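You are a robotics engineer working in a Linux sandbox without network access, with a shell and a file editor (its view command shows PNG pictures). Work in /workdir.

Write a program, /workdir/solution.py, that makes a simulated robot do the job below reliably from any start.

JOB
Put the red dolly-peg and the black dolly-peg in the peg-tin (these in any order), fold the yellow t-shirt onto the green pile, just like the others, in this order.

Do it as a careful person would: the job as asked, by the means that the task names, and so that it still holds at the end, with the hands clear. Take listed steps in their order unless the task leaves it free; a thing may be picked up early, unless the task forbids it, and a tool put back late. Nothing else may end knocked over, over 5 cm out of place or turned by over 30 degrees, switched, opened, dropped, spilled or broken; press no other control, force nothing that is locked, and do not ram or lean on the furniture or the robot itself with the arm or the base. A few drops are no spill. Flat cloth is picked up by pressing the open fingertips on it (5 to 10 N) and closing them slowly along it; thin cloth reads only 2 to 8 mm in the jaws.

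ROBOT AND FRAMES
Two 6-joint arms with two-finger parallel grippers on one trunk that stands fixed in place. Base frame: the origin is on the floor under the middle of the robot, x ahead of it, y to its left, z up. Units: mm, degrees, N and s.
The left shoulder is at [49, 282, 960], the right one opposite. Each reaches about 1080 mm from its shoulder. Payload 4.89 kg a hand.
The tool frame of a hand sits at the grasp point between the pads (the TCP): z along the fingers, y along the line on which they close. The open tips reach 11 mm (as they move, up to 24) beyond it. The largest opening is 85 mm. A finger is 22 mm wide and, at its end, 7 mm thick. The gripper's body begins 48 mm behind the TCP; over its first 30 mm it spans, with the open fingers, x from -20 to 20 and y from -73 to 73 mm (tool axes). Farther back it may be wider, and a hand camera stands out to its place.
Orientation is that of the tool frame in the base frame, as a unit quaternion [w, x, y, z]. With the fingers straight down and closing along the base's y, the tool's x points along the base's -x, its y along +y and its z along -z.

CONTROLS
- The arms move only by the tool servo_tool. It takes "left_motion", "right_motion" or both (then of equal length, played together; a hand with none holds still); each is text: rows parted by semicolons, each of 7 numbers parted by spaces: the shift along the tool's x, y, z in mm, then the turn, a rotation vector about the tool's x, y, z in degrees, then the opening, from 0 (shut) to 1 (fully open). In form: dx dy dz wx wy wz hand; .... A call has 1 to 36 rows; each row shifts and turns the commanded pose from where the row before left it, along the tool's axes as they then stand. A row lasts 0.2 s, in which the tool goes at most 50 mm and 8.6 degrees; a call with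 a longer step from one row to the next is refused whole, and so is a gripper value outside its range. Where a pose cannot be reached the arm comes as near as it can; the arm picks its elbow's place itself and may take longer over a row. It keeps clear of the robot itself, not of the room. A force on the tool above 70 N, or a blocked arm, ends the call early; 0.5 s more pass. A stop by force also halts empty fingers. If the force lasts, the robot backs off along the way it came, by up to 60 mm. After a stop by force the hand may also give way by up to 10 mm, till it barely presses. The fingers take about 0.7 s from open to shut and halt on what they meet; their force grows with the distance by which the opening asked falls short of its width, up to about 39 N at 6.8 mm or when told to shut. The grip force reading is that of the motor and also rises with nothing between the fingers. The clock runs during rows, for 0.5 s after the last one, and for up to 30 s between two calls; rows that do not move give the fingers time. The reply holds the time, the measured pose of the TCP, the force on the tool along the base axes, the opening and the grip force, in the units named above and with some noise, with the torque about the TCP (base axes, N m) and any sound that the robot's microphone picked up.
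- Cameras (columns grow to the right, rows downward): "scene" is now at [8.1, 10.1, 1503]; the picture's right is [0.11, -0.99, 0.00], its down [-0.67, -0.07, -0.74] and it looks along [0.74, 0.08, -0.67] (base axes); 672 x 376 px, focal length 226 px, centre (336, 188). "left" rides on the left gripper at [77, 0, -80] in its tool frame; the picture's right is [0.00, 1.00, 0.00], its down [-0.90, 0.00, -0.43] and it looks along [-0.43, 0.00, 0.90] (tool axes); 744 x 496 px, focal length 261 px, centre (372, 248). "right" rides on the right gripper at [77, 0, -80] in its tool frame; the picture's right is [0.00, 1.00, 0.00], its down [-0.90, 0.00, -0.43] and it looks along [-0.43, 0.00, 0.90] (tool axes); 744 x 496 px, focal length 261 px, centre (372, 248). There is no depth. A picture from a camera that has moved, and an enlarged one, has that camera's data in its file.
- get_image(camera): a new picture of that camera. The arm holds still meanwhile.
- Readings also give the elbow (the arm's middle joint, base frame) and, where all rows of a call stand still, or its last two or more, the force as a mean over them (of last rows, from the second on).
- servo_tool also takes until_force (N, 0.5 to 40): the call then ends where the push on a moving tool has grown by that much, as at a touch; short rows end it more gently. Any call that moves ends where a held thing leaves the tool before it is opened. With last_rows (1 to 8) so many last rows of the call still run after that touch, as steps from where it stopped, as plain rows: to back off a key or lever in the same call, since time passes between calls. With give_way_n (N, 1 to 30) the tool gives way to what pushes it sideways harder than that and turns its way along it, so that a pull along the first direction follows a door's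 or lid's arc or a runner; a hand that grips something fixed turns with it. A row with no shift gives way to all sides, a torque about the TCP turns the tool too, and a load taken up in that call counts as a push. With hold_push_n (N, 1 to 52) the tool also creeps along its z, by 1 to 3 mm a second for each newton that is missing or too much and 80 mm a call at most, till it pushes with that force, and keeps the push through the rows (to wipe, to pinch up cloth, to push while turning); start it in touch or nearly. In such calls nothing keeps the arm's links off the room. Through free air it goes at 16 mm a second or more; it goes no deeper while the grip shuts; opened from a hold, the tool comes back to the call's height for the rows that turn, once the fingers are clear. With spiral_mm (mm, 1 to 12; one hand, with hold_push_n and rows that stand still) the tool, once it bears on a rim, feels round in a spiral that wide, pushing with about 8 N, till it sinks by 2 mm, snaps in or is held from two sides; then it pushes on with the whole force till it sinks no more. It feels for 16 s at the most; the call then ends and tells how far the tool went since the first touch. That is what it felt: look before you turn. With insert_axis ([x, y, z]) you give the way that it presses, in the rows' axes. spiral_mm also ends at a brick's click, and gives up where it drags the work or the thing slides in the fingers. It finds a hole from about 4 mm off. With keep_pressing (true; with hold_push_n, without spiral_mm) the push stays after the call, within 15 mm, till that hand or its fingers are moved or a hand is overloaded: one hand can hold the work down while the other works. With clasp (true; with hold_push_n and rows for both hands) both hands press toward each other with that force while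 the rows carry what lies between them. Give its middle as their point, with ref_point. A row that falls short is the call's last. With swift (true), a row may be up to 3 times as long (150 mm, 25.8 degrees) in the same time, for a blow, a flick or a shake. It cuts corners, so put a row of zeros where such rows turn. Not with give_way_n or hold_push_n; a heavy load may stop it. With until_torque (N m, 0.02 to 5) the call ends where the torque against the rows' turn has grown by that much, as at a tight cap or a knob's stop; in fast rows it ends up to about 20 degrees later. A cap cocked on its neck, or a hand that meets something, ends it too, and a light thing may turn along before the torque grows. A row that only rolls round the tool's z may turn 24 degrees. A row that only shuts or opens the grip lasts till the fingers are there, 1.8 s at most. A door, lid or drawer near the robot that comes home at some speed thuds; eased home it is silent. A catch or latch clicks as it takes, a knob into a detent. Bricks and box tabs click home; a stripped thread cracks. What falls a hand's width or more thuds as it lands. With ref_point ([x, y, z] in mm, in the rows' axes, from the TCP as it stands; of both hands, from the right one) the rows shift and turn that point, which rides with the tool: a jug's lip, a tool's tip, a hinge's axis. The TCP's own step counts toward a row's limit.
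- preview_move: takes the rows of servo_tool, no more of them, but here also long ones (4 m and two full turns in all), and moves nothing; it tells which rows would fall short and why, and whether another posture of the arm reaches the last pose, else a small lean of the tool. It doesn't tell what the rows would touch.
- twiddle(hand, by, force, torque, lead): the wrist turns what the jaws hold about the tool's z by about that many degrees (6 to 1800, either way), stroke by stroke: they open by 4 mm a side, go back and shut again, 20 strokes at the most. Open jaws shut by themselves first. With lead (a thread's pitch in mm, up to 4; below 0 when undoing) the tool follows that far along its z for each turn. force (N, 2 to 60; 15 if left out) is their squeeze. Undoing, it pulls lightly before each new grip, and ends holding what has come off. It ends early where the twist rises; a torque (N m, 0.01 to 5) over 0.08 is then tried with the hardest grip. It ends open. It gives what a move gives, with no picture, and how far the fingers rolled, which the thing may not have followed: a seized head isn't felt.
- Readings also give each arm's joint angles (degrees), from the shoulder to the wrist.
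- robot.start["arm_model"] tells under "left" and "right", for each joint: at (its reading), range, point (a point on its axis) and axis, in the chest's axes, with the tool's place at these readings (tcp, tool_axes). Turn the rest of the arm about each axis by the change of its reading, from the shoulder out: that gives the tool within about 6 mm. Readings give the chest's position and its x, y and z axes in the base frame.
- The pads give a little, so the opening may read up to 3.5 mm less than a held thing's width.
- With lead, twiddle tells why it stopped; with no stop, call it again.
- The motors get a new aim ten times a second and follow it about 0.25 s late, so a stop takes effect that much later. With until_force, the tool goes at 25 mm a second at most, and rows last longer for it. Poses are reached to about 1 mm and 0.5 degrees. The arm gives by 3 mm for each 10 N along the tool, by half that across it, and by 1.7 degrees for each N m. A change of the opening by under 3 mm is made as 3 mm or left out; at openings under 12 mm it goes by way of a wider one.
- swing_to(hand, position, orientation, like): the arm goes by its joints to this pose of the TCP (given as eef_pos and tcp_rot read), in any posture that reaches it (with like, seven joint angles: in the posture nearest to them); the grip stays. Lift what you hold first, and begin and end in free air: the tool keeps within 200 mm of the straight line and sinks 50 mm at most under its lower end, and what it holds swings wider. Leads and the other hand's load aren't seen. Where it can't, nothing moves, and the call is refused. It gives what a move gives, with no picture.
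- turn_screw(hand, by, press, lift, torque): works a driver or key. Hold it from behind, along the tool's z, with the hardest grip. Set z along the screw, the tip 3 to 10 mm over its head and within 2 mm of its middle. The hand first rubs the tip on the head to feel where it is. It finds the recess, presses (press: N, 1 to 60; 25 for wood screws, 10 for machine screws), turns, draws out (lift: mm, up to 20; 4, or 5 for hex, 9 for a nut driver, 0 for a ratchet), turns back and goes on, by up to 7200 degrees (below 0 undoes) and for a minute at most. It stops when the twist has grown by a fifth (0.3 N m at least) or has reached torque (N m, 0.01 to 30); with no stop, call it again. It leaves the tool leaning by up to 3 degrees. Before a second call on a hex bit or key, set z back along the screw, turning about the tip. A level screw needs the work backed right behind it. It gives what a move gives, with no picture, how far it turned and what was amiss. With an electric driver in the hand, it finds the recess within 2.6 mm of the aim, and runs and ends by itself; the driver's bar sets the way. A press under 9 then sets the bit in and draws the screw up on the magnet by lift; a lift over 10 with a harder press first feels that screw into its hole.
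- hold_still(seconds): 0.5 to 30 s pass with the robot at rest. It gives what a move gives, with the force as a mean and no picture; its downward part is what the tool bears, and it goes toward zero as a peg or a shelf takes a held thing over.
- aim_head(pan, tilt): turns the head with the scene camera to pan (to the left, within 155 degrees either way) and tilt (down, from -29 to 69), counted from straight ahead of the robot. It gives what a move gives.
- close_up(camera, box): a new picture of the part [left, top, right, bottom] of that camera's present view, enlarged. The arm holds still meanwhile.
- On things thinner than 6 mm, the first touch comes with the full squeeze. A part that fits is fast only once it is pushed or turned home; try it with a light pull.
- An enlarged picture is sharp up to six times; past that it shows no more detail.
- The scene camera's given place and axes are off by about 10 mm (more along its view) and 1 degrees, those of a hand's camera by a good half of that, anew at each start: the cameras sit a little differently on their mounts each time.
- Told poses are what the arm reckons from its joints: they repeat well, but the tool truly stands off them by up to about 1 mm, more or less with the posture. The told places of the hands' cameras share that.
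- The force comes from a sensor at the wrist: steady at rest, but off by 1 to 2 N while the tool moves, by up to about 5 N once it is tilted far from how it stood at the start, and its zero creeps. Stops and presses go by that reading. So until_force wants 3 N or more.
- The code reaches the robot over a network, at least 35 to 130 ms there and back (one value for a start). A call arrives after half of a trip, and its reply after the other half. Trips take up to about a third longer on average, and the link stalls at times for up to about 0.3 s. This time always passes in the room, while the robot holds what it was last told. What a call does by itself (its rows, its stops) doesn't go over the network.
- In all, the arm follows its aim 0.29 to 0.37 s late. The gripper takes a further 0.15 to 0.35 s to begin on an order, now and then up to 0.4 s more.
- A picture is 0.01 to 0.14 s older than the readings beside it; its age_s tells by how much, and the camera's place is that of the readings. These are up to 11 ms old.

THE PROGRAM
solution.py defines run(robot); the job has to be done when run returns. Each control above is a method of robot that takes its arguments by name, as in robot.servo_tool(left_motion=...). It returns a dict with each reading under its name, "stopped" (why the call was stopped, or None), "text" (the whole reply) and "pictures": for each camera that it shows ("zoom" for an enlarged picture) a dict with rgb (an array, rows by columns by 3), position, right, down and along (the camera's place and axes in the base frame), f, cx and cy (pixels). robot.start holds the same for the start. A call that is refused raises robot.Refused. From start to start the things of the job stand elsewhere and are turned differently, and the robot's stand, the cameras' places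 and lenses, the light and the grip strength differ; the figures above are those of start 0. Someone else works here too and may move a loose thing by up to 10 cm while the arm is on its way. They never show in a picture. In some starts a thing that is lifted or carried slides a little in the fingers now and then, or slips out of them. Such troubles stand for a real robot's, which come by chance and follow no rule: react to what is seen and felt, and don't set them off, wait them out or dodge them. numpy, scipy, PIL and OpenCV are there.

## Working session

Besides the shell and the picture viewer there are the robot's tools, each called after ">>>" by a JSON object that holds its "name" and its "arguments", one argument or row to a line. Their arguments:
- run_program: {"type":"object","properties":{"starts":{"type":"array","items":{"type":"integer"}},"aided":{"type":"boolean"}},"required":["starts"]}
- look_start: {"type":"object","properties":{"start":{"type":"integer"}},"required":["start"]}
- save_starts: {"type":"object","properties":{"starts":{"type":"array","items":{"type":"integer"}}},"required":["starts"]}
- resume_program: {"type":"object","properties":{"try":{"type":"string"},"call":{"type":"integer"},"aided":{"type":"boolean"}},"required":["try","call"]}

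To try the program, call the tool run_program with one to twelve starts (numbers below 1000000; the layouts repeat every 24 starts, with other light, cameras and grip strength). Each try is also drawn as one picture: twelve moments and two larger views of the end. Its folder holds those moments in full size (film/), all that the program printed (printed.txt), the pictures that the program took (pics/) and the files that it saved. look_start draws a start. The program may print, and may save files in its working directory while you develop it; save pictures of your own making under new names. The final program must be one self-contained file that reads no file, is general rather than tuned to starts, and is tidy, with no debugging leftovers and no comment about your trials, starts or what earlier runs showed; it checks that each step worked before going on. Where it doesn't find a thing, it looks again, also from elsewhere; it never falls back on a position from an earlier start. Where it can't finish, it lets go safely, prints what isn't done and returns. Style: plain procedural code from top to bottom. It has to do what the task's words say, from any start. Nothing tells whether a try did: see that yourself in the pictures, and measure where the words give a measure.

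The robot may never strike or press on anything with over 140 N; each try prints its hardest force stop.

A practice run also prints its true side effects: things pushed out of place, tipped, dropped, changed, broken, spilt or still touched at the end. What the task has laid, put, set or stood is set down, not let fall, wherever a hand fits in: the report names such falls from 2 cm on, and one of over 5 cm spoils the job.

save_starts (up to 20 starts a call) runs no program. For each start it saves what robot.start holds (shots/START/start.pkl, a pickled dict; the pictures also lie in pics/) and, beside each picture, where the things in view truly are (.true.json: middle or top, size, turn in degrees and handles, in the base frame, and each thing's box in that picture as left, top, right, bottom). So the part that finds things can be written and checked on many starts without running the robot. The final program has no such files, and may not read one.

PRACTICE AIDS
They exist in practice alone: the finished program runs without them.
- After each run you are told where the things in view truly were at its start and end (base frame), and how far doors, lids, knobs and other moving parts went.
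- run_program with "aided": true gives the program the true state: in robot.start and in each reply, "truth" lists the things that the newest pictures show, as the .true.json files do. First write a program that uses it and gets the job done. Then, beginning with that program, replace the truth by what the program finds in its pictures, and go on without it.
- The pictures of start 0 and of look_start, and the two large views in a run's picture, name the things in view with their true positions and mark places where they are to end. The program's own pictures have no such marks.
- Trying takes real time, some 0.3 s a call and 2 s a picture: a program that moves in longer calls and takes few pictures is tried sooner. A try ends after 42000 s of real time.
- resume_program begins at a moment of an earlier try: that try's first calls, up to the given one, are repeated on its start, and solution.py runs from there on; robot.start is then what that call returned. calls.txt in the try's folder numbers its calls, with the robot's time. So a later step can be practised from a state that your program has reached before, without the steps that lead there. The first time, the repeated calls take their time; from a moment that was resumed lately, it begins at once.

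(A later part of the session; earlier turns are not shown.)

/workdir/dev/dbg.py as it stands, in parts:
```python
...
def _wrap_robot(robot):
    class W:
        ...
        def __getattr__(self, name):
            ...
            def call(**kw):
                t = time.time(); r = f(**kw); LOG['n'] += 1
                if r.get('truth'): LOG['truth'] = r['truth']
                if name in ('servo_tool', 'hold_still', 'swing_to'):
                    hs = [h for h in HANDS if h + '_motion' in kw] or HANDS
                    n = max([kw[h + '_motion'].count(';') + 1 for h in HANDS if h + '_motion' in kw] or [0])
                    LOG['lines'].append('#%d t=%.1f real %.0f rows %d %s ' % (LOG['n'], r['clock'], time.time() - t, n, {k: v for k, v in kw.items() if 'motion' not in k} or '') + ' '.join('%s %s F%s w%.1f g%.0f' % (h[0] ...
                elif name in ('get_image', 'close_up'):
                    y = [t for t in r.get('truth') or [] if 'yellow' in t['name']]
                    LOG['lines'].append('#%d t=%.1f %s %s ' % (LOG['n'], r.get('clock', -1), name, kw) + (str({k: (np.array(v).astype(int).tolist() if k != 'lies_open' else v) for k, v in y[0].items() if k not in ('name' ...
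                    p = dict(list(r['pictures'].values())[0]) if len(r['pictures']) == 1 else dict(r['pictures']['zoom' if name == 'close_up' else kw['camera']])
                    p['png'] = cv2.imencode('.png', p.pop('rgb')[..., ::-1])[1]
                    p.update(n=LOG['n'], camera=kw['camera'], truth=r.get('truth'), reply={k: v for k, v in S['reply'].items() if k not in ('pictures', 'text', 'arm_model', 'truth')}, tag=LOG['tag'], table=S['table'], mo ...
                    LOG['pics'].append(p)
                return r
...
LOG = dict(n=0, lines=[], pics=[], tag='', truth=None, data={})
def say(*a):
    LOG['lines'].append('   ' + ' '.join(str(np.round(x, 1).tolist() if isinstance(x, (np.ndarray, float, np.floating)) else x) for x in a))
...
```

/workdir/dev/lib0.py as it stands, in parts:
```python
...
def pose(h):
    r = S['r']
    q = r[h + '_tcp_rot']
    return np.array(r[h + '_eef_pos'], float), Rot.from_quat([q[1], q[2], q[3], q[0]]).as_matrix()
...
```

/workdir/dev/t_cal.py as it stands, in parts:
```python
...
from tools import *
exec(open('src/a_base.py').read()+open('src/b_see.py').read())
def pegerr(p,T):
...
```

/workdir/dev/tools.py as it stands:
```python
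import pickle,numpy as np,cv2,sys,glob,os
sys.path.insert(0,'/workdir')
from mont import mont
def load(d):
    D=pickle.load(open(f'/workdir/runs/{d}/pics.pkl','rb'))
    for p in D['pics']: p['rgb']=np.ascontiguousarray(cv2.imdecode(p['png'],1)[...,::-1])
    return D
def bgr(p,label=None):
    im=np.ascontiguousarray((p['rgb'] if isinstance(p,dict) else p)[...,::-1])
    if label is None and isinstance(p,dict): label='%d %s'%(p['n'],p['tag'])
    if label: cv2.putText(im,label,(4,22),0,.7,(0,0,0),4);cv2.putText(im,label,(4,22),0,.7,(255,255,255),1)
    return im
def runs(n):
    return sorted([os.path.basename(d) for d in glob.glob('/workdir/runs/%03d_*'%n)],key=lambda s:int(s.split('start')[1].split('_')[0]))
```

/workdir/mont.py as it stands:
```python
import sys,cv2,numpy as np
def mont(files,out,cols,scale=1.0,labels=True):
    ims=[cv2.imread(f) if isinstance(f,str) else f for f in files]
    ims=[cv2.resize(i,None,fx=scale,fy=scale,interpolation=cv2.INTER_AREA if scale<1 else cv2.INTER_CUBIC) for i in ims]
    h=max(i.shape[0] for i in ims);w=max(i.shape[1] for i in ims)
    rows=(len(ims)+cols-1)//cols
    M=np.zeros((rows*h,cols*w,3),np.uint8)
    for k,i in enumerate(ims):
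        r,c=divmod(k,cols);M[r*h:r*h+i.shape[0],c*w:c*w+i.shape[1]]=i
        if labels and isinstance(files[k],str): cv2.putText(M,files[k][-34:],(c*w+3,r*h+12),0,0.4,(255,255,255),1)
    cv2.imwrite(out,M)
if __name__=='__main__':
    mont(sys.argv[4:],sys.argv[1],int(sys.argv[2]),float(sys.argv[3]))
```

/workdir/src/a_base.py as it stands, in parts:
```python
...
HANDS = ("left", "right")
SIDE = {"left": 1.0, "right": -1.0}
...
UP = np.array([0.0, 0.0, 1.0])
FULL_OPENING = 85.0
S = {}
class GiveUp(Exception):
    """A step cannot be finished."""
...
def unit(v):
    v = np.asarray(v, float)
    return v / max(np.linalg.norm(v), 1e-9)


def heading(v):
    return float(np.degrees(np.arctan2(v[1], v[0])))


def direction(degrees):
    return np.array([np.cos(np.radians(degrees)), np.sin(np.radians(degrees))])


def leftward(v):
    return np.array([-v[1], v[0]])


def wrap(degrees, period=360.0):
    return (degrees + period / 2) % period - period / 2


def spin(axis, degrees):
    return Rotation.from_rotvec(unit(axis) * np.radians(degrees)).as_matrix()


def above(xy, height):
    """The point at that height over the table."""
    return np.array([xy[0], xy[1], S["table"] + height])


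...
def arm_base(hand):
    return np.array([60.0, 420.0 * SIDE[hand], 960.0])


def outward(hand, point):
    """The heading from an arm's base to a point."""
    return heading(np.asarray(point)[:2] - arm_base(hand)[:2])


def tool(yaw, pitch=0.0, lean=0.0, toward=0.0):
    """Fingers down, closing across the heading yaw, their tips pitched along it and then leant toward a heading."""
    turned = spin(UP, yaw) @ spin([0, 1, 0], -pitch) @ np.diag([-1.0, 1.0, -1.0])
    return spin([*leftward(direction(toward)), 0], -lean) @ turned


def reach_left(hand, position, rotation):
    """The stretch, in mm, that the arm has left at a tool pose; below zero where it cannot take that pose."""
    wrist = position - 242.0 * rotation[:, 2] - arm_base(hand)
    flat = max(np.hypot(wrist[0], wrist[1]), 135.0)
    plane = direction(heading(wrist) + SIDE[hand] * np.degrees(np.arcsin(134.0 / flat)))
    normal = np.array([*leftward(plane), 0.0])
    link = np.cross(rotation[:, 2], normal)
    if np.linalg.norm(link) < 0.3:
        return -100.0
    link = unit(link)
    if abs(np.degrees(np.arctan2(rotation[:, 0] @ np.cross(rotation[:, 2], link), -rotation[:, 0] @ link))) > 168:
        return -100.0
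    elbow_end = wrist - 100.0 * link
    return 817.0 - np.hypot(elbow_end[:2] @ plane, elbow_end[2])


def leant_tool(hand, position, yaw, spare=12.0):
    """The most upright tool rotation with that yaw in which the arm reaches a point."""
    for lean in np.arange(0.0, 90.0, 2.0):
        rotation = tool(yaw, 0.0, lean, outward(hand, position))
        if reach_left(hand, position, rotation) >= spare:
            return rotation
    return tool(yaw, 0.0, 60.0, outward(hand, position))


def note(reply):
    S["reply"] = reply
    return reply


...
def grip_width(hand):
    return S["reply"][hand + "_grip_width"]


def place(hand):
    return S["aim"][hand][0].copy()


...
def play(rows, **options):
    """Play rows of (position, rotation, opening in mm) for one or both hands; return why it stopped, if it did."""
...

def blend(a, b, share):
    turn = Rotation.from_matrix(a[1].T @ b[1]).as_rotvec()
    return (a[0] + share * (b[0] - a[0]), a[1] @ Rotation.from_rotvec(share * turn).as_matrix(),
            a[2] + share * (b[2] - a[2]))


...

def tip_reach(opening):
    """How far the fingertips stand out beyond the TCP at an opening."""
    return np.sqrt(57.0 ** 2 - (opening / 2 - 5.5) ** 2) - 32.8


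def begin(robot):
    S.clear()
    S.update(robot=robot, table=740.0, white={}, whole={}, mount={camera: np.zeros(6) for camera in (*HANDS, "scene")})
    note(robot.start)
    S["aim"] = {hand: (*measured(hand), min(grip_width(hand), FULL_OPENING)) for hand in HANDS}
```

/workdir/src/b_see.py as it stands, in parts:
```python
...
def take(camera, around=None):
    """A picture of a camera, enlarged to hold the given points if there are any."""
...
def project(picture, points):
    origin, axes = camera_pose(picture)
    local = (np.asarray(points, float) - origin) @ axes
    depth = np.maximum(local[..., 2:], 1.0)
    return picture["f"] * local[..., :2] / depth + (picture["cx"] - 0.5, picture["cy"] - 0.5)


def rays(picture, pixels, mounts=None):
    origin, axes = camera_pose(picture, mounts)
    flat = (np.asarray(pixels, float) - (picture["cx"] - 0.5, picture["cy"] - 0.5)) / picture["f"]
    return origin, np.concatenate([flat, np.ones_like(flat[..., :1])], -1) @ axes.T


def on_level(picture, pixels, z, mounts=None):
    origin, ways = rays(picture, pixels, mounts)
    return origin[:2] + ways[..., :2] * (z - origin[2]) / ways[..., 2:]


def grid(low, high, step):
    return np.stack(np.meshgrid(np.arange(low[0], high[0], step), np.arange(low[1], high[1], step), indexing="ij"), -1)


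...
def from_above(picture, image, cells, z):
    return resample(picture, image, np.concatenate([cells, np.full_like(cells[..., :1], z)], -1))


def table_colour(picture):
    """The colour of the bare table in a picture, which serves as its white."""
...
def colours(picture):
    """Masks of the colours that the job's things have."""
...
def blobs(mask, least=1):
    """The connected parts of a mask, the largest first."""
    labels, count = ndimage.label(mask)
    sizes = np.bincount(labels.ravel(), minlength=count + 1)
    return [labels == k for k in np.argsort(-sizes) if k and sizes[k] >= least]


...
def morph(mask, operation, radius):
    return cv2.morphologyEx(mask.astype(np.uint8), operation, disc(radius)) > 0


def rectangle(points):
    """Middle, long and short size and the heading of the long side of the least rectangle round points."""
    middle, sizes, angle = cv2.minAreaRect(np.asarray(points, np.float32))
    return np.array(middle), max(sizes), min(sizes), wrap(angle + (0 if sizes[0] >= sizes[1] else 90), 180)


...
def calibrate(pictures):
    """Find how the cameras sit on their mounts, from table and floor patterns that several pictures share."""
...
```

```bash
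cd /workdir; python3 - <<'E'
s=open('src/a_base.py').read()
old=s[s.index('def reach_left('):s.index('def leant_tool(')]
new='''def posture(hand, position, rotation):
    """The stretch in mm that the arm has left at tool poses, the roll of its wrist and how far it is from locking."""
    along, across = rotation[..., 2], rotation[..., 0]
    wrist = position - 242.0 * along - arm_base(hand)
    flat = np.maximum(np.hypot(wrist[..., 0], wrist[..., 1]), 135.0)
    angle = np.arctan2(wrist[..., 1], wrist[..., 0]) + SIDE[hand] * np.arcsin(134.0 / flat)
    link = np.cross(along, np.stack([-np.sin(angle), np.cos(angle), 0 * angle], -1))
    freedom = np.linalg.norm(link, axis=-1)
    link = link / np.maximum(freedom, 1e-6)[..., None]
    roll = np.degrees(np.arctan2((across * np.cross(along, link)).sum(-1), -(across * link).sum(-1)))
    end = wrist - 100.0 * link
    return 817.0 - np.hypot(end[..., 0] * np.cos(angle) + end[..., 1] * np.sin(angle), end[..., 2]), roll, freedom


def reach_left(hand, position, rotation):
    """The stretch that the arm has left at tool poses; below zero where it cannot take them."""
    stretch, roll, freedom = posture(hand, position, rotation)
    return np.where((np.abs(roll) < 165) & (freedom > 0.35), stretch, -100.0)


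'''
s=s.replace(old,new)
s=s.replace('''    return Rotation.from_rotvec(unit(axis) * np.radians(degrees)).as_matrix()''','''    return Rotation.from_rotvec(np.multiply.outer(np.radians(degrees), unit(axis))).as_matrix()''')
old=s[s.index('def blend('):s.index('def tip_reach(')]
new='''def blend(hand, a, b, share):
    """A pose between two others, with the wrist rolled the way round that its joint allows."""
    position = a[0] + share * (b[0] - a[0])
    swing = Rotation.align_vectors([b[1][:, 2]], [a[1][:, 2]])[0].as_rotvec()
    twist = heading(a[1].T @ Rotation.from_rotvec(-swing).as_matrix() @ b[1][:, 0])
    rolled = posture(hand, *a[:2])[1] - posture(hand, *b[:2])[1]
    twist = rolled + wrap(twist - rolled)
    rotation = Rotation.from_rotvec(share * swing).as_matrix() @ a[1] @ spin(UP, share * twist)
    return position, rotation, a[2] + share * (b[2] - a[2])


def move(ways, speed=220.0, **options):
    """Move hands in step through waypoints (position, rotation, opening); None keeps what is there."""
    swift = speed > 240
    stations = {}
    for hand, way in ways.items():
        stations[hand] = [S["aim"][hand]]
        for point in way if isinstance(way, list) else [way]:
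            last = stations[hand][-1]
            stations[hand].append(tuple(old if new is None else np.asarray(new, float) for old, new in zip(last, point)))
    legs = max(len(way) for way in stations.values()) - 1
    lengths = np.full(legs, 0.05)
    for hand, way in stations.items():
        way += [way[-1]] * (legs + 1 - len(way))
        for k in range(legs):
            turn = 4 * Rotation.from_matrix(way[k][1].T @ blend(hand, way[k], way[k + 1], 0.25)[1]).magnitude()
            lengths[k] = max(lengths[k], np.linalg.norm(way[k + 1][0] - way[k][0]) / (0.2 * speed),
                             np.degrees(turn) / (16.0 if swift else 8.2))
    marks = np.concatenate([[0.0], np.cumsum(lengths)])
    paces = np.ones(int(np.ceil(marks[-1])) + (marks[-1] > 2))
    if len(paces) > 2:
        paces[[0, -1]] = 0.5
    rows = {hand: [] for hand in ways}
    for mark in np.cumsum(paces) / paces.sum() * marks[-1]:
        k = min(np.searchsorted(marks, mark) - 1, legs - 1)
        for hand, way in stations.items():
            rows[hand].append(blend(hand, way[k], way[k + 1], (mark - marks[k]) / lengths[k]))
    return play(rows, **options, **({"swift": True} if swift else {}))


def set_opening(openings, rows=4):
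    """Open or shut fingers where the hands stand; the slight shift keeps the rows at their plain length."""
    return play({hand: [(place(hand) + UP * 0.1 * (k + 1), S["aim"][hand][1], opening) for k in range(rows)]
                 for hand, opening in openings.items()})


def parked(hand):
    """A waypoint beside the robot, out of the scene camera's view of the table."""
    return np.array([540.0, 610.0 * SIDE[hand], 1130.0]), tool(0.0), None


def withdraw(hands, height=150.0):
    """Raise hands straight up and park them."""
    ways = {}
    for hand in hands:
        lifted = place(hand)
        lifted[2] = max(lifted[2], S["table"] + height)
        ways[hand] = [(lifted, None, None), parked(hand)]
    move(ways, speed=450.0)


'''
s=s.replace(old,new)
open('src/a_base.py','w').write(s)
E
cat > src/c_pegs.py <<'E'

# ---------------------------------------------------------------- the room

PEG_LENGTH, PEG_WIDTH = 100.0, 16.0
BOX_SIZES = {"blue": (170.0, 100.0, 40.0), "green": (229.0, 189.0, 42.0)}


def table_view():
    """An enlarged scene picture of the table."""
    near, right, left = S.get("edges", (560.0, -800.0, 800.0))
    return take("scene", [above((x, y), 0.0) for x in (near - 20, 1250.0) for y in (right + 100, left)])


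def table_edges(picture):
    """The table's near edge and its right and left ends."""
    cells = grid((400, -1300), (1300, 1300), 5.0)
    bare = morph(from_above(picture, colours(picture)["bare"], cells, S["table"]) > 0.5, cv2.MORPH_OPEN, 4)
    top = ndimage.binary_fill_holes(blobs(bare)[0])
    xs, ys = cells[:, 0, 0], cells[0, :, 1]
    rows = top[top.sum(1) > 0.6 * top.sum(1).max()]
    return xs[top.sum(1) > 0.6 * top.sum(1).max()][0] + 15.0, ys[np.median(rows.argmax(1)).astype(int)], \
        ys[::-1][np.median(rows[:, ::-1].argmax(1)).astype(int)]


def on_table(picture):
    """The pixels that show the table or what stands on it."""
    near, right, left = S["edges"]
    corners = [above((x, y), z) for x in (near - 15, 1350.0) for y in (right, left) for z in (0.0, 40.0)]
    pixels = np.stack(np.meshgrid(*map(np.arange, picture["rgb"].shape[1::-1])), -1)
    spots = on_level(picture, pixels, S["table"])
    low, high = np.min(corners, 0)[:2], np.max(corners, 0)[:2]
    return ((spots > low) & (spots < high)).all(-1) & (rays(picture, pixels)[1][..., 2] < -0.2)


def box_outline(box, level):
    """Points round a box (x, y, heading, length, width, height) with rounded corners, at a height over the table."""
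    ahead = direction(box[2])
    arc = np.stack([direction(a) for a in np.arange(7.5, 360, 15)])
    local = np.sign(arc) * (np.array(box[3:5]) / 2 - 12.0) + 12.0 * arc
    return np.c_[box[:2] + local @ np.stack([ahead, leftward(ahead)]), np.full(len(arc), S["table"] + level)]


def find_box(picture, colour):
    """The tin (blue) or the pile (green) as (x, y, heading, length, width, height), or None."""
    masks = colours(picture)
    parts = blobs(morph(masks[colour] & on_table(picture), cv2.MORPH_CLOSE, 2), 60)
    if not parts:
        return None
    pixels = np.argwhere(parts[0])[:, ::-1]
    sizes = np.array(BOX_SIZES[colour])
    middle, _, _, angle = rectangle(on_level(picture, pixels, S["table"] + sizes[2] / 2))
    probes = np.stack([direction(a) for a in np.arange(0, 360, 7.5)], 1)
    extent = (pixels @ probes).max(0) + 0.5
    pixel_size = np.linalg.norm(above(middle, 0.0) - picture["position"]) / picture["f"]

    def misfit(box):
        outline = project(picture, np.concatenate([box_outline(box, 0.0), box_outline(box, box[5])]))
        return np.concatenate([((outline @ probes).max(0) - extent) * pixel_size, (box[3:] - sizes) * (1, 1, 3)])

    fits = [least_squares(misfit, [*middle, angle + turn, *sizes], loss="soft_l1", f_scale=2.0) for turn in (0, 45, 90)]
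    best = min(fits, key=lambda fit: fit.cost)
    return best.x if np.abs(best.fun).mean() < 4.0 else None


def find_pile(picture):
    """The pile as a box whose heading points to the collars."""
    box = find_box(picture, "green")
    if box is None:
        return None
    cells = grid(box[:2] - 110, box[:2] + 110, 2.0)
    printed = from_above(picture, colours(picture)["purple"], cells, S["table"] + box[5]) > 0.5
    to_collar = box[:2] - cells[printed].mean(0) if printed.sum() > 30 else np.array([1.0, 0.0])
    box[2] = wrap(box[2] + (0 if direction(box[2]) @ to_collar > 0 else 180))
    return box


def in_box(box, points, margin=0.0):
    ahead = direction(box[2])
    local = (np.asarray(points)[..., :2] - box[:2]) @ np.stack([ahead, leftward(ahead)], 1)
    return (np.abs(local) < box[3:5] / 2 + margin).all(-1)


def find_peg(picture, colour, near=None):
    """A peg outside the tin as (middle, heading), or None."""
    masks = colours(picture)
    mask = morph((masks[colour] & on_table(picture)), cv2.MORPH_CLOSE, 1)
    found = []
    for part in blobs(mask, 25)[:12]:
        pixels = np.argwhere(part)[:, ::-1]
        z = S["table"] + PEG_WIDTH / 2
        if in_box(S["pile"], on_level(picture, pixels.mean(0), z + S["pile"][5])):
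            z += S["pile"][5]
        spots = on_level(picture, pixels, z)
        centre = spots.mean(0)
        axis = np.linalg.eigh(np.cov(spots.T))[1][:, 1]
        ends = np.percentile((spots - centre) @ axis, (0.3, 99.7))
        sides = np.percentile((spots - centre) @ leftward(axis), (2, 98))
        length, width = ends[1] - ends[0], sides[1] - sides[0]
        middle = centre + axis * ends.mean() + leftward(axis) * sides.mean()
        if 55 < length < 130 and 9 < width < 32 and not in_box(S["tin"], middle, 25.0):
            doubt = abs(length - PEG_LENGTH) + 2 * abs(width - PEG_WIDTH)
            doubt += 0.0 if near is None else 0.2 * np.linalg.norm(middle - near[:2])
            found.append((doubt, np.array([*middle, z]), heading(axis)))
    return min(found, key=lambda peg: peg[0])[1:] if found else None


def survey():
    """Calibrate the cameras, and find the table, the pile and the tin."""
    robot = S["robot"]
    note(robot.aim_head(pan=4.0, tilt=37.0))
    move({hand: parked(hand) for hand in HANDS}, speed=450.0)
    whole = take("scene")
    pictures = [table_view()]
    S["white"]["scene"] = table_colour(pictures[0])
    middle = 0.5 * np.mean(table_edges(whole)[1:])
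    for x, apart, height, yaw, pitch in ((680, 220, 340, 0, -8), (660, 200, 260, 45, 0), (720, 200, 260, -45, -5),
                                         (660, 170, 170, 0, 10)):
        move({hand: (above((x, middle + apart * SIDE[hand]), height), tool(-SIDE[hand] * yaw, pitch), FULL_OPENING)
              for hand in HANDS}, speed=400.0)
        note(robot.hold_still(seconds=0.5))
        pictures += [take(hand) for hand in HANDS]
    if calibrate(pictures) < 0.5:
        print("The cameras' calibration is poor.")
    S["edges"] = table_edges(whole)
    withdraw(HANDS)
    for attempt in range(3):
        picture = table_view() if attempt == 0 else hand_view("right", (700.0 + 120 * attempt, S["edges"][1] + 330), 380.0)
        for name, box in (("pile", find_pile(picture)), ("tin", find_box(picture, "blue"))):
            if box is not None and name not in S:
                S[name] = box
        if "pile" in S and "tin" in S:
            return
    raise GiveUp("the pile or the tin was not found")


def hand_view(hand, spot, height, yaw=0.0):
    """A hand camera's picture of a spot on the table, from about that height."""
    position = above(spot, height)
    for _ in range(40):
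        rotation = leant_tool(hand, position, yaw)
        if np.degrees(np.arccos(-rotation[2, 2])) < 16 and reach_left(hand, position, rotation) > 0:
            break
        position[:2] -= 15.0 * direction(outward(hand, position))
    move({hand: (position, rotation, FULL_OPENING)}, speed=400.0)
    return take(hand)


# ---------------------------------------------------------------- pegs

def hand_shape(opening):
    """Points on the outside of a gripper, in its tool frame."""
    half = opening / 2
    sections = np.array([(tip_reach(opening), 11, half + 7), (-12, 11, half + 14), (-27, 14, half + 32), (-48, 20, 58),
                         (-66, 20, 69), (-90, 38, 69)])
    levels = np.arange(sections[0, 0], -91, -9.0)
    thick, wide = (np.interp(-levels, -sections[:, 0], sections[:, k]) for k in (1, 2))
    points = [(a * min(t, 20 if abs(b) == 1 else 40), b * w, z) for z, t, w in zip(levels, thick, wide)
              for a in (-1, 1) for b in (-1, -0.5, 0.5, 1)]
    points += [(x, y, z) for x in (62, 95) for y in (-16, 16) for z in (-68, -110)]
    points += [(-68, y, z) for y in (-22, 22) for z in (-92, -135)]
    return np.array(points, float)


def box_distance(box, points):
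    """How far points lie outside a box's outline; below zero inside it."""
    ahead = direction(box[2])
    local = np.abs((points[..., :2] - box[:2]) @ np.stack([ahead, leftward(ahead)], 1)) - (box[3:5] / 2 - 12.0)
    return np.linalg.norm(np.maximum(local, 0), axis=-1) + np.minimum(local.max(-1), 0) - 12.0


def tin_clearance(points):
    """The least gap that each set of points keeps to the tin's floor and wall and to the pile."""
    tin, pile = S["tin"], S["pile"]
    height = points[..., 2] - S["table"]
    wall = np.hypot(np.maximum(np.abs(box_distance(tin, points) + 1.5) - 1.5, 0), np.maximum(height - tin[5], 0))
    inside = box_distance(tin, points) < 0
    shirts = np.hypot(np.maximum(box_distance(pile, points), 0), np.maximum(height - pile[5], 0))
    return np.minimum(np.minimum(wall, shirts), np.where(inside, 3 * (height - 4.0), height)).min(-1)


def peg_grip(middle, yaw, pitch, offset):
    """The tool pose that holds a lying peg at an offset along it, with the tips just clear of what it lies on."""
    rotation = spin(UP, yaw) @ spin([0, 1, 0], -pitch) @ tool(0.0)
    angle = np.radians(np.abs(pitch))
    depth = tip_reach(PEG_WIDTH) - (6.5 - 11.0 * np.sin(angle)) / np.cos(angle)
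    along = spin(UP, yaw)[..., 0] * np.asarray(offset)[..., None]
    return middle + along - rotation[..., 2] * np.asarray(depth)[..., None], rotation


def plan_placing(lane, peg=None, grip=None):
    """The grip (pitch, offset) and the tool pose that lay a peg lowest and clearest in a lane of the tin, or None."""
    tin = S["tin"]
    random = np.random.default_rng(0)
    across = leftward(direction(tin[2]))
    across *= np.sign(across @ direction(outward("right", tin)))
    low = np.array([-25.0, -25.0, -35.0, -50.0, 1.0, -25.0, -22.0])
    high = np.array([25.0, 25.0, 35.0, 50.0, 18.0, 25.0, 22.0])
    if grip is not None:
        low[5:] = high[5:] = grip
    shape = hand_shape(PEG_WIDTH + 12)
    best = None
    for flip in (0.0, 180.0):
        samples = random.uniform(low, high, (2500, 7))
        for spread in (0.12, 0.05, 0.0):
            lengthwise, sideways, turn, roll, gap, pitch, offset = samples.T
            yaw = tin[2] + flip + turn
            axis = spin(UP, yaw)[..., 0]
            middle = np.c_[tin[:2] + np.outer(lengthwise, direction(tin[2])) + np.outer(sideways, across),
                           S["table"] + 4.0 + PEG_WIDTH / 2 + gap]
            position, rotation = peg_grip(middle, yaw, pitch, offset)
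            rolled = Rotation.from_rotvec(axis * roll[:, None], degrees=True).as_matrix()
            position, rotation = middle + (rolled @ (position - middle)[..., None])[..., 0], rolled @ rotation
            stretch = np.minimum(reach_left("right", position, rotation), reach_left("right", position + 45 * UP, rotation))
            if peg is not None:
                picks = [reach_left("right", *peg_grip(peg[0], peg[1] + turned + 0 * yaw, pitch, offset)) for turned in (0, 180)]
                stretch = np.minimum(stretch, np.maximum(*picks) - 12.0)
            ends = middle[:, None] + axis[:, None] * np.array([-1.0, 1.0])[:, None] * (PEG_LENGTH / 2 - 4)
            room = np.minimum(-box_distance(tin, ends).max(-1) - 13.0,
                              tin_clearance(position[:, None] + shape @ rotation.transpose(0, 2, 1)))
            merit = (np.minimum(room, 9.0) - 0.25 * gap - 0.08 * np.abs(sideways - lane) - 0.05 * np.abs(pitch)
                     - 0.05 * np.abs(offset) - 0.03 * np.abs(roll) + 2.0 * np.minimum(stretch - 5.0, 0))
            order = np.argsort(-merit)[:25]
            k = order[0]
            if stretch[k] > 2 and room[k] > 2 and (best is None or merit[k] > best[0]):
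                best = merit[k], (pitch[k], offset[k]), position[k], rotation[k]
            samples = np.clip(np.repeat(samples[order], 40, 0) + random.normal(size=(1000, 7)) * spread * (high - low), low, high)
    return best and best[1:]


def look_for_peg(colour):
    """Find a peg with the scene camera, else with the hands' cameras."""
    peg = find_peg(table_view(), colour)
    for hand in HANDS:
        if peg is None:
            peg = find_peg(hand_view(hand, (760.0, np.mean(S["edges"][1:]) + 220 * SIDE[hand]), 330.0), colour)
            withdraw([hand])
    return peg


def pick_peg(hand, colour, peg, grip):
    """Take a peg up from where a close look shows it; tell whether it is held."""
    for _ in range(3):
        poses = [peg_grip(peg[0], peg[1] + turned, *grip) for turned in (0.0, 180.0)]
        position, rotation = max(poses, key=lambda pose: min(reach_left(hand, *pose), 15) - 0.01 * abs(posture(hand, *pose)[1]))
        if reach_left(hand, position, rotation) < 3:
            return False
        hover = position + 75.0 * UP
        if np.linalg.norm(hover - place(hand)) < 12.0:
            break
        move({hand: [(hover + 50 * UP * (place(hand)[2] > hover[2] + 60), rotation, 60.0), (hover, None, None)]}, speed=350.0)
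        peg = find_peg(take(hand), colour, peg[0])
        if peg is None:
            return False
        poses = [peg_grip(peg[0], peg[1] + turned, *grip) for turned in (0.0, 180.0)]
    position, rotation = min(poses, key=lambda pose: np.abs(pose[1] - rotation).sum())
    move({hand: [(position + 45 * UP, rotation, 31.0), (position + 14 * UP, None, None)]}, speed=100.0)
    move({hand: (position, None, None)}, speed=25.0, until_force=6.0)
    set_opening({hand: 0.0}, rows=6)
    move({hand: (above(position, 95.0 + position[2] - S["table"] - 26), None, None)}, speed=120.0)
    return holds_peg(hand)


def holds_peg(hand):
    return 8.0 < grip_width(hand) < 22.0


def relay_peg(hand, colour, peg):
    """Bring a peg to where the right hand can take it in any grip."""
    other = find_peg(table_view(), "black" if colour == "red" else "red")
    spots = [np.array([x, S["pile"][1] + y]) for y in (270.0, 340.0) for x in (720.0, 790.0, 670.0)]
    spots = [spot for spot in spots if other is None or np.linalg.norm(spot - other[0][:2]) > 110] or spots
    spot = min(spots, key=lambda spot: abs(spot[1]))
    spot = above((spot[0], max(spot[1], -120.0) if hand == "left" else spot[1]), PEG_WIDTH / 2)
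    for pitch in (0.0, 15.0, 30.0):
        if max(reach_left(hand, *peg_grip(peg[0], peg[1] + turned, pitch, 0.0)) for turned in (0, 180)) > 15:
            break
    if pick_peg(hand, colour, peg, (pitch, 0.0)):
        position, rotation = peg_grip(spot, outward(hand, spot) / 2, pitch, 0.0)
        move({hand: [(position + 85 * UP, rotation, None), (position + 12 * UP, None, None)]}, speed=160.0)
        move({hand: (position, None, None)}, speed=25.0, until_force=4.0)
    set_opening({hand: 34.0})
    withdraw([hand])


def lay_peg_in_tin(lane, grip):
    """Carry the held peg to the tin, as it now stands, and let go of it on the tin's floor."""
    for attempt in range(3):
        plan = plan_placing(lane, grip=grip)
        if plan is None:
            raise GiveUp("the tin is out of reach")
        position, rotation = plan[1:]
        back = np.array([*direction(outward("right", position)), 0.0])
        if attempt == 0:
            move({"right": (np.array([*(position - 230 * back)[:2], S["table"] + 130]), rotation, None)}, speed=200.0)
        if not holds_peg("right"):
            return
        seen = find_box(take("right"), "blue")
        if seen is None or np.linalg.norm(seen[:2] - S["tin"][:2]) < 12:
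            break
        S["tin"] = seen
    if move({"right": [(position + 80 * UP - 25 * back, rotation, None), (position + 45 * UP, None, None)]}, speed=160.0) \
            or not holds_peg("right"):
        return
    move({"right": (position, None, None)}, speed=25.0, until_force=4.0)
    set_opening({"right": PEG_WIDTH + 12}, rows=5)
    move({"right": [(place("right") + 45 * UP, None, None), (position + 110 * UP - 60 * back, None, None)]}, speed=100.0)


def peg_is_in_tin(colour):
    """Look into the tin from close by."""
    tin = S["tin"]
    spot = above(tin[:2] - 150 * direction(outward("right", tin)), 200.0)
    move({"right": (spot, leant_tool("right", spot, outward("right", spot)), FULL_OPENING)}, speed=350.0)
    picture = take("right", np.concatenate([box_outline(tin, -20.0), box_outline(tin, 70.0)]))
    cells = grid(tin[:2] - 100, tin[:2] + 100, 1.0)
    seen = from_above(picture, colours(picture)[colour], cells, S["table"] + 12.0) > 0.5
    return (seen & in_box(tin, cells, 5.0)).sum() > 350


def put_pegs_in_tin():
    """Put both pegs in the tin; return the colours of those that are not there."""
    waiting, tries = ["red", "black"], 0
    while waiting and tries < 10:
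        tries += 1
        seen = find_box(table_view(), "blue")
        S["tin"] = S["tin"] if seen is None else seen
        colour = waiting[0]
        peg = look_for_peg(colour)
        if peg is not None:
            lane = 18.0 if len(waiting) == 2 else -10.0
            plan = plan_placing(lane, peg=peg)
            if plan is None:
                relay_peg("left" if peg[0][1] > 0 else "right", colour, peg)
                continue
            if pick_peg("right", colour, peg, plan[0]):
                lay_peg_in_tin(lane, plan[0])
            if holds_peg("right") and S["aim"]["right"][2] == 0:
                raise GiveUp("the way to the tin is blocked")
        if peg_is_in_tin(colour):
            waiting.remove(colour)
        else:
            waiting.reverse()
        withdraw(["right"])
    return waiting

E
cat > dev/t_peg.py <<'E'
import sys,time;sys.path.insert(0,'dev')
from tools import *
exec(open('src/a_base.py').read()+open('src/b_see.py').read()+open('src/c_pegs.py').read())
import os
cache=pickle.load(open('v/cal5.pkl','rb')) if os.path.exists('v/cal5.pkl') else {}
for d in runs(5):
    P=load(d)['pics']; S.clear(); S.update(table=740.,white={},mount={c:np.zeros(6) for c in (*HANDS,'scene')})
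    T=P[0]['truth']; use=[p for p in P if p['n'] in (3,5,6,8,9,11,12,14,15)]
    colours(P[1])
    if d not in cache: calibrate(use); cache[d]=S['mount']
    S['mount']=cache[d]
    S['edges']=table_edges(P[0]); S['tin']=find_box(P[1],'blue'); S['pile']=find_pile(P[1])
    tt=[t for t in T if 'tin' in t['name']][0]; tp=[t for t in T if 'folded' in t['name']][0]
    print(d,np.round(S['edges']),'tin',np.round(S['tin']-[*tt['top'][:2],tt['yaw'],0,0,0],1),'pile',np.round(S['pile']-[*tp['centre'][:2],tp['yaw']+90,0,0,0],1) if S['pile'] is not None else None)
    if S['pile'] is None: S['pile']=np.array([*tp['centre'][:2],tp['yaw']+90,229,189,42])
    for c in ('red','black'):
        t=[t for t in T if c in t['name']][0]; peg=find_peg(P[1],c)
        if peg is None: print('   none',c); continue
        t0=time.time(); plan=plan_placing(18. if c=='red' else -10.,peg=peg)
        print('    ',c,np.round(peg[0]-t['centre'],1),round(wrap(peg[1]-t['yaw'],180),1),plan and (np.round(plan[0]),np.round(plan[1]),'lean %.0f'%np.degrees(np.arccos(-plan[2][2,2])),'room %.1f'%tin_clearance(plan[1]+hand_shape(28)@plan[2].T)),'%.1fs'%(time.time()-t0))
pickle.dump(cache,open('v/cal5.pkl','wb'))
a=(np.array([700.,-300,900]),tool(150),0);b=(np.array([700.,-300,900]),tool(-130,20),0)
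print([float(np.round(posture('right',*blend('right',a,b,s)[:2])[1])) for s in np.linspace(0,1,6)], np.abs(blend('right',a,b,1)[1]-b[1]).max())
E
python3 dev/t_peg.py
```

```text
Traceback (most recent call last):
  File "/workdir/dev/t_peg.py", line 13, in <module>
    tt=[t for t in T if 'tin' in t['name']][0]; tp=[t for t in T if 'folded' in t['name']][0]
                                                   ~~~~~~~~~~~~~~~~~~~~~~~~~~~~~~~~~~~~~~~^^^
IndexError: list index out of range
```

```bash
cd /workdir; sed -i "s/T=P\[0\]\['truth'\]; use/T=sum([p['truth'] for p in P[:10]],[]); use/" dev/t_peg.py; python3 dev/t_peg.py
```

```text
005_start0 [ 580. -700.  700.] tin [  2.1  -1.1 179.8 163.5  90.7  37.9] pile [-10.8   5.7  -0.4 189.  173.5  41.6]
     red [6.5 0.2 0. ] -0.2 (array([1., 3.]), array([1052., -351.,  781.]), 'lean 20', 'room 9.5') 0.3s
     black [-0.7  0.5  0. ] -1.0 (array([6., 1.]), array([1045., -352.,  780.]), 'lean 19', 'room 8.5') 0.3s
005_start1 [ 415. -805.  600.] tin [  8.7  -2.  180.7 164.8  94.9  35.2] pile [ -7.5  -0.8  -1.1 203.2 166.7  38.6]
     red [-4.2 -0.3  0. ] -0.0 (array([-25.,   9.]), array([1101., -378.,  788.]), 'lean 36', 'room 7.5') 0.3s
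     black [1.1 0.2 0. ] -1.0 (array([-22.,  -9.]), array([1100., -388.,  780.]), 'lean 35', 'room 5.1') 0.3s
005_start3 [ 585. -600.  800.] tin [  9.5  -4.7 180.7 165.3  97.9  33.4] pile [ -9.9   2.8  -0.5 192.1 173.7  41.4]
     red [ 1.7 -0.2  0. ] -0.8 (array([-19.,   4.]), array([1080., -290.,  784.]), 'lean 31', 'room 9.3') 0.3s
     black [-4.7 -1.9  0. ] 0.5 (array([-24.,  16.]), array([1073., -324.,  781.]), 'lean 29', 'room 7.7') 0.3s
005_start5 [ 580. -800.  600.] tin [ -0.2  -1.8 180.3 163.7  84.2  39.1] pile [ -9.6  -1.1  -2.2 203.4 164.5  38.5]
     red [-0.6 -0.4  0. ] -0.4 (array([-19.,  -5.]), array([1088., -486.,  779.]), 'lean 32', 'room 5.4') 0.3s
     black [-0.7  0.2  0. ] 0.7 (array([19., -1.]), array([1085., -493.,  778.]), 'lean 31', 'room 5.0') 0.3s
005_start9 [  580. -1005.   400.] tin [ 7.800e+00 -4.200e+00 -1.000e-01  1.636e+02  9.510e+01  3.600e+01] pile [-4.600e+00  1.000e-01 -7.000e-01  1.996e+02  1.726e+02  3.490e+01]
     red [ 7.2 -1.4  0. ] 0.5 (array([-25.,   2.]), array([1057., -541.,  779.]), 'lean 27', 'room 9.4') 0.3s
     black [1.2 1.3 0. ] -0.6 (array([  3., -13.]), array([1054., -537.,  781.]), 'lean 22', 'room 10.6') 0.3s
005_start10 [ 580. -700.  700.] tin [  4.4  -0.4 179.4 164.2  87.6  38.4] pile [ -7.1   7.3  -2.2 188.7 173.9  41.6]
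     red [ 0.9 -0.2  0. ] -0.4 (array([ 25., -15.]), array([1069., -381.,  784.]), 'lean 26', 'room 9.1') 0.3s
     black [-1.2  1.7  0. ] -0.5 (array([25., -5.]), array([1068., -388.,  780.]), 'lean 26', 'room 9.3') 0.3s
005_start12 [ 585. -700.  695.] tin [  4.7  -2.3  -0.4 162.   96.   34.1] pile [-10.5   0.3  -1.2 201.8 166.2  38.6]
     red [-0.5 -1.2  0. ] 0.1 None 0.3s
     black [-0.7  0.3  0. ] -0.4 (array([10., -5.]), array([1095., -344.,  786.]), 'lean 34', 'room 6.6') 0.3s
005_start13 [ 415. -955.  450.] tin [  1.4  -1.6 178.3 162.9  84.   39.5] pile [-11.    0.4  -2.3 203.5 159.4  41. ]
     red [-0.3  1.9  0. ] 0.5 (array([-18.,  -3.]), array([1036., -525.,  778.]), 'lean 19', 'room 9.4') 0.3s
     black [-0.6  1.2  0. ] -0.0 (array([19.,  4.]), array([1035., -522.,  777.]), 'lean 20', 'room 8.9') 0.3s
005_start18 [ 580. -795.  600.] tin [ 5.700e+00 -1.000e-01 -1.000e-01  1.618e+02  9.630e+01  3.340e+01] pile [ -8.3   6.4  -1.7 201.7 166.7  36.9]
     red [-0.2  1.3  0. ] -1.0 (array([ 1., 10.]), array([1077., -355.,  781.]), 'lean 27', 'room 8.9') 0.3s
     black [0.4 0.1 0. ] 0.4 (array([-1.,  2.]), array([1065., -337.,  779.]), 'lean 24', 'room 9.1') 0.3s
005_start20 [ 585. -600.  800.] tin [  4.1  -2.2 179.8 163.1  91.1  36.9] pile [ -9.8   5.2  -2.7 190.4 173.4  41.6]
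     red [ 3.  -0.8  0. ] -0.1 (array([-24.,  -5.]), array([1072., -275.,  785.]), 'lean 30', 'room 8.9') 0.3s
     black [-0.5 -0.3  0. ] 0.4 (array([25., -3.]), array([1070., -267.,  783.]), 'lean 31', 'room 7.7') 0.3s
005_start21 [ 580. -705.  700.] tin [  3.4  -2.9 179.4 163.7  82.   39.3] pile [ -9.7  -2.3  -1.2 202.3 166.5  39.7]
     red [ 7.7 -0.7  0. ] 0.2 (array([ 24., -14.]), array([1077., -349.,  787.]), 'lean 29', 'room 9.4') 0.3s
     black [9.7 6.9 0. ] 1.9 (array([ 23., -18.]), array([1074., -355.,  787.]), 'lean 28', 'room 8.9') 0.3s
005_start23 [ 415. -605.  805.] tin [  7.9  -2.9  -0.5 164.7  94.2  36.6] pile [ -8.9  -2.3  -0.7 203.8 167.3  40.2]
     red [ 0.2 -0.6  0. ] -0.5 (array([-25.,   2.]), array([1062., -183.,  786.]), 'lean 32', 'room 8.9') 0.3s
     black [1.1 0.7 0. ] -0.5 (array([-21.,   1.]), array([1055., -179.,  789.]), 'lean 30', 'room 9.6') 0.3s
[151.0, 94.0, 37.0, -21.0, -78.0, -136.0] 4.440892098500626e-16
```

```bash
cd /workdir; cat > dev/t_pile.py <<'E'
import sys,time;sys.path.insert(0,'dev')
from tools import *
exec(open('src/a_base.py').read()+open('src/b_see.py').read()+open('src/c_pegs.py').read())
cache=pickle.load(open('v/cal5.pkl','rb')); ims=[]
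for d in ['005_start0','005_start5','005_start23']:
    P=load(d)['pics']; S.clear(); S.update(table=740.,white={},mount=cache[d])
    T=sum([p['truth'] for p in P[:10]],[]); tp=[t for t in T if 'folded' in t['name'] and t['centre'][2]>765][0]
    for n in (3,6,9):
        p=[p for p in P if p['n']==n][0]; colours(p)
        a=direction(tp['yaw']+90); g=grid((-150,-150),(150,150),.6); cells=np.array(tp['centre'][:2])-g[...,:1]*a-g[...,1:]*leftward(a)
        im=from_above(p,p['rgb'],cells,778).astype(np.uint8); m=from_above(p,colours(p)['green'],cells,778)>.5
        im=bgr(im,d[4:]+' %d'%n); cv2.drawContours(im,cv2.findContours(m.astype(np.uint8),1,1)[0],-1,(0,255,255),1)
        cv2.rectangle(im,(int((150-94.5)/.6),int((150-114.5)/.6)),(int((150+94.5)/.6),int((150+114.5)/.6)),(0,0,255)); ims.append(im)
mont(ims,'v/a.png',3,.9)
E
python3 dev/t_pile.py
```

```text
(no output)
```

View /workdir/v/a.png

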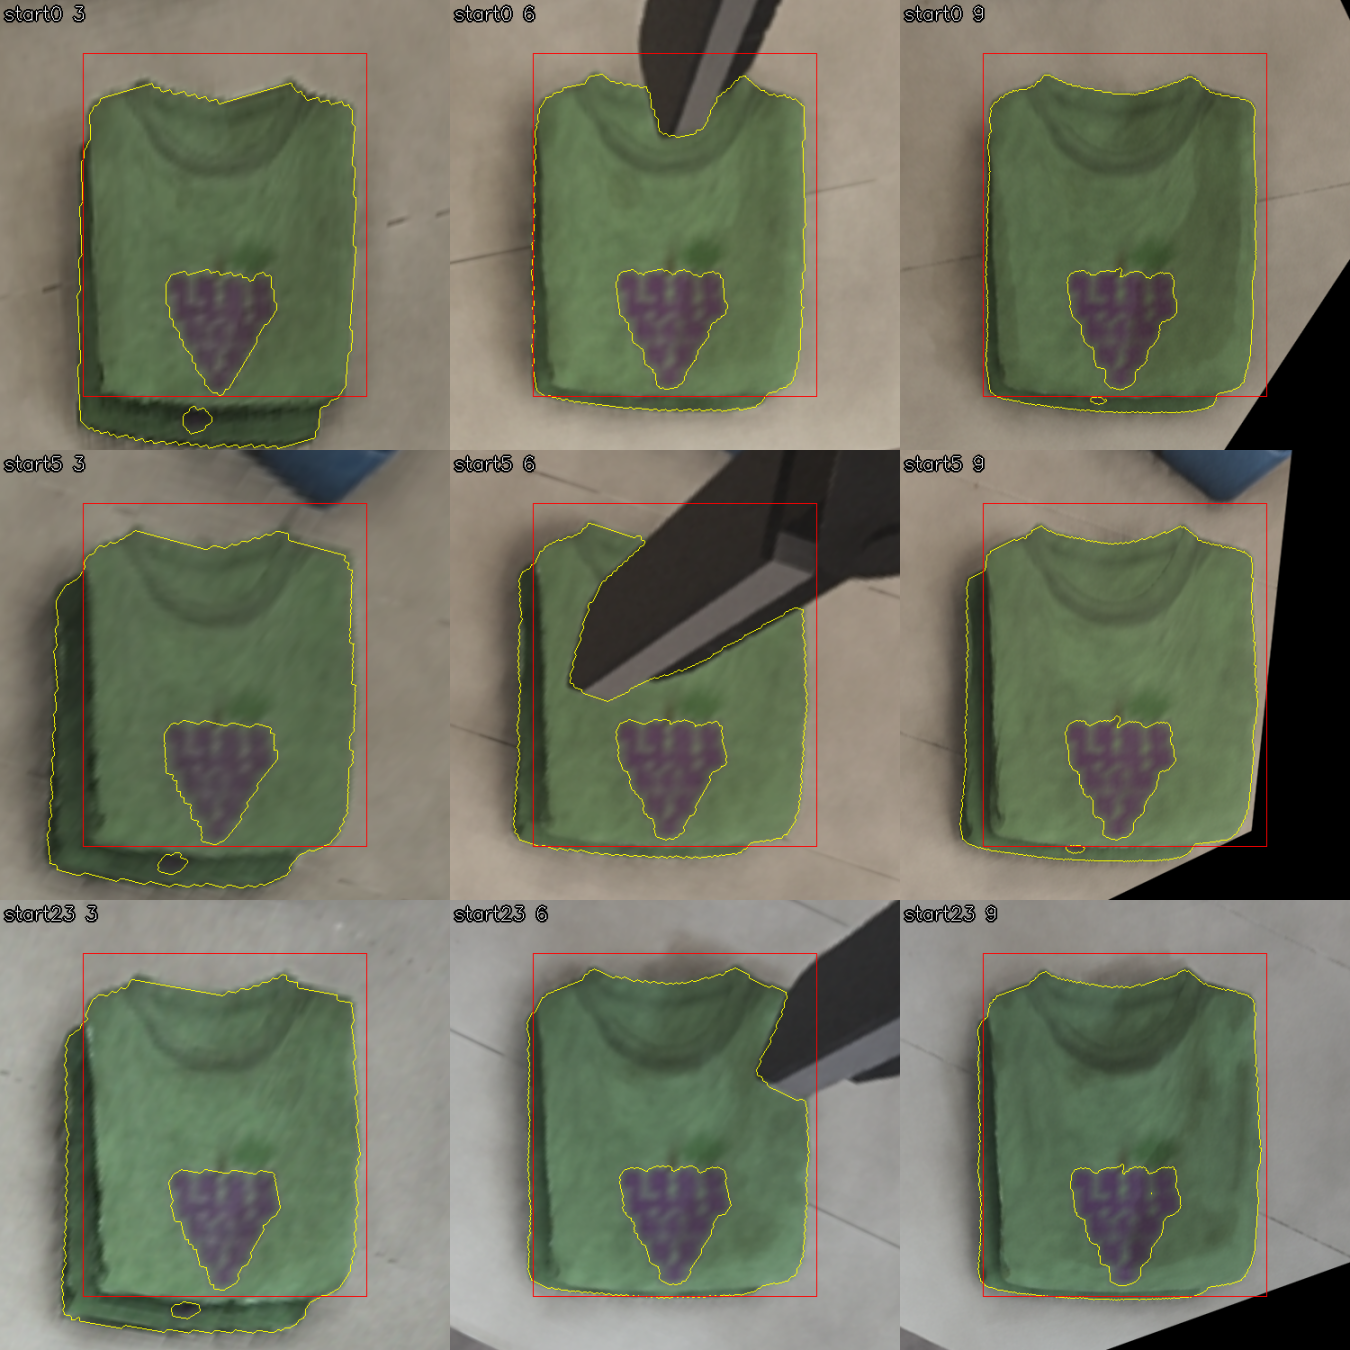

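```bash
cd /workdir; python3 - <<'E'
s=open('src/c_pegs.py').read()
old=s[s.index('def table_edges('):s.index('def on_table(')]
new='''def table_ends(picture):
    """The table's right and left ends."""
    cells = grid((640, -1300), (1150, 1300), 5.0)
    bare = from_above(picture, colours(picture)["bare"], cells, S["table"]) > 0.5
    ys = cells[0, :, 1][blobs(bare.mean(0) > 0.3)[0]]
    return ys[0], ys[-1]


def table_front(pictures, middle):
    """The table's near edge, where pictures from above turn from floor to table."""
    cells = grid((450, middle - 300), (720, middle + 300), 2.0)
    light = np.median(np.hstack([from_above(p, colours(p)["light"], cells, S["table"]) for p in pictures]), axis=1)
    return cells[np.argmax(light[4:] - light[:-4]) + 2, 0, 0]


'''
s=s.replace(old,new)
s=s.replace('''    middle = 0.5 * np.mean(table_edges(whole)[1:])''','''    middle = 0.5 * np.mean(table_ends(whole))''')
s=s.replace('''S["edges"] = table_edges(whole)''','''S["edges"] = (table_front(pictures[1:3], middle), *table_ends(whole))''')
s=s.replace('''"green": (229.0, 189.0, 42.0)}''','''"green": (202.0, 170.0, 40.0)}''').replace('"blue": (170.0, 100.0, 40.0)','"blue": (165.0, 95.0, 38.0)')
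s=s.replace('''(box[3:] - sizes) * (1, 1, 3)]''','''(box[3:] - sizes) * (3, 3, 5)]''')
s=s.replace('''    corners = [above((x, y), z) for x in (near - 15, 1350.0) for y in (right, left) for z in (0.0, 40.0)]
''','').replace('''    low, high = np.min(corners, 0)[:2], np.max(corners, 0)[:2]
    return ((spots > low) & (spots < high)).all(-1) &''','''    return ((spots > (near - 5, right)) & (spots < (1350.0, left))).all(-1) &''')
open('src/c_pegs.py','w').write(s)
s=open('dev/t_peg.py').read()
s=s.replace("S['edges']=table_edges(P[0]);","S['edges']=(table_front(P[2:4],0),*table_ends(P[0]));")
s=s[:s.index("    for c in ('red','black'):")]
open('dev/t_peg2.py','w').write(s)
s=open('dev/dbg.py').read()
s=s.replace("if k not in ('name', 'box')}","if k not in ('name', 'box', 'corners')}").replace("' ' + (r['stopped'] or '')","' ' + (r['stopped'] or '')[:90]")
s=s.replace("'#%d t=%.1f %s %s ' % (LOG['n'], r.get('clock', -1), name, kw)","'#%d %s %s ' % (LOG['n'], name, kw['camera'])")
open('dev/dbg.py','w').write(s)
E
python3 dev/t_peg2.py | cut -c1-170
cat > dev/e4.py <<'E'
def main(robot):
    begin(robot)
    survey()
    say('edges', S['edges'], 'tin', S['tin'], 'pile', S['pile'])
    print('left over', put_pegs_in_tin())
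E
cat src/a_base.py src/b_see.py src/c_pegs.py dev/dbg.py dev/e4.py > solution.py
```

```text
Traceback (most recent call last):
  File "/workdir/dev/t_peg2.py", line 14, in <module>
    print(d,np.round(S['edges']),'tin',np.round(S['tin']-[*tt['top'][:2],tt['yaw'],0,0,0],1),'pile',np.round(S['pile']-[*tp['centre'][:2],tp['yaw']+90,0,0,0],1) if S['pile'] is not None else None)
                                                ~~~~~~~~^~~~~~~~~~~~~~~~~~~~~~~~~~~~~~~~~
TypeError: unsupported operand type(s) for -: 'NoneType' and 'list'
```

```bash
cd /workdir; sed -i "s/S\['tin'\]=find_box/print(S['edges']); S['tin']=find_box/" dev/t_peg2.py; python3 dev/t_peg2.py 2>&1 | head -3
```

```text
(np.float64(588.0), np.float64(-295.0), np.float64(700.0))
Traceback (most recent call last):
  File "/workdir/dev/t_peg2.py", line 14, in <module>
```

```bash
cd /workdir; python3 - <<'E'
s=open('src/c_pegs.py').read()
s=s.replace('''    bare = from_above(picture, colours(picture)["bare"], cells, S["table"]) > 0.5
    ys = cells[0, :, 1][blobs(bare.mean(0) > 0.3)[0]]''','''    top = np.any([colours(picture)[colour] for colour in ("bare", "green", "yellow")], 0)
    ys = cells[0, :, 1][blobs(from_above(picture, top, cells, S["table"]).mean(0) > 0.3)[0]]''')
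open('src/c_pegs.py','w').write(s)
E
sed -i "s/print(S\['edges'\]); //" dev/t_peg2.py; python3 dev/t_peg2.py | cut -c1-170; cat src/a_base.py src/b_see.py src/c_pegs.py dev/dbg.py dev/e4.py > solution.py
```

```text
005_start0 [ 588. -705.  700.] tin [  3.3  -1.4 180.  163.8  93.9  36.6] pile [ -9.    5.   -0.5 197.1 170.4  39.7]
005_start1 [ 590. -805.  605.] tin [  7.7  -1.7 360.9 164.5  94.5  36.6] pile [ -7.9  -0.6  -1.3 201.7 168.1  39.2]
005_start3 [ 590. -605.  800.] tin [  7.1  -4.  180.7 164.6  94.7  36.4] pile [ -8.3   2.3  -0.5 199.3 170.7  39.7]
005_start5 [ 590. -805.  600.] tin [  3.7  -3.5 180.4 164.   93.7  34.6] pile [-10.   -0.9  -2.8 201.5 166.9  39.1]
005_start9 [  590. -1005.   400.] tin [ 7.400e+00 -4.000e+00 -1.000e-01  1.641e+02  9.450e+01  3.660e+01] pile [-6.000e+00  1.500e+00 -1.000e-01  2.008e+02  1.697e+02  3.
005_start10 [ 590. -705.  700.] tin [  6.6  -1.2 178.9 164.2  93.6  35.9] pile [ -5.1   6.3  -2.3 197.7 170.1  39.5]
005_start12 [ 590. -700.  700.] tin [  4.   -2.1  -0.5 162.9  94.6  35.2] pile [-10.6   0.5  -1.3 201.4 167.2  39. ]
005_start13 [ 590. -955.  450.] tin [  3.4  -2.4 177.9 163.1  90.1  37.2] pile [-10.1  -0.3  -3.7 201.5 164.8  39.5]
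005_start18 [ 590. -795.  605.] tin [  5.    0.2  -0.7 162.7  94.5  34.3] pile [ -8.7   6.6  -1.9 201.3 167.7  37.5]
005_start20 [ 590. -610.  800.] tin [  5.1  -2.4 180.2 163.5  94.1  35.9] pile [ -7.4   4.8  -3.  199.2 170.   39.6]
005_start21 [ 590. -705.  705.] tin [  6.4  -3.8 178.7 163.7  90.2  35.8] pile [ -9.5  -2.4  -1.4 201.6 168.3  39.4]
005_start23 [ 592. -605.  805.] tin [  7.5  -2.8  -0.4 164.5  94.4  37.2] pile [ -8.5  -2.5  -1.  201.9 169.4  39.7]
```

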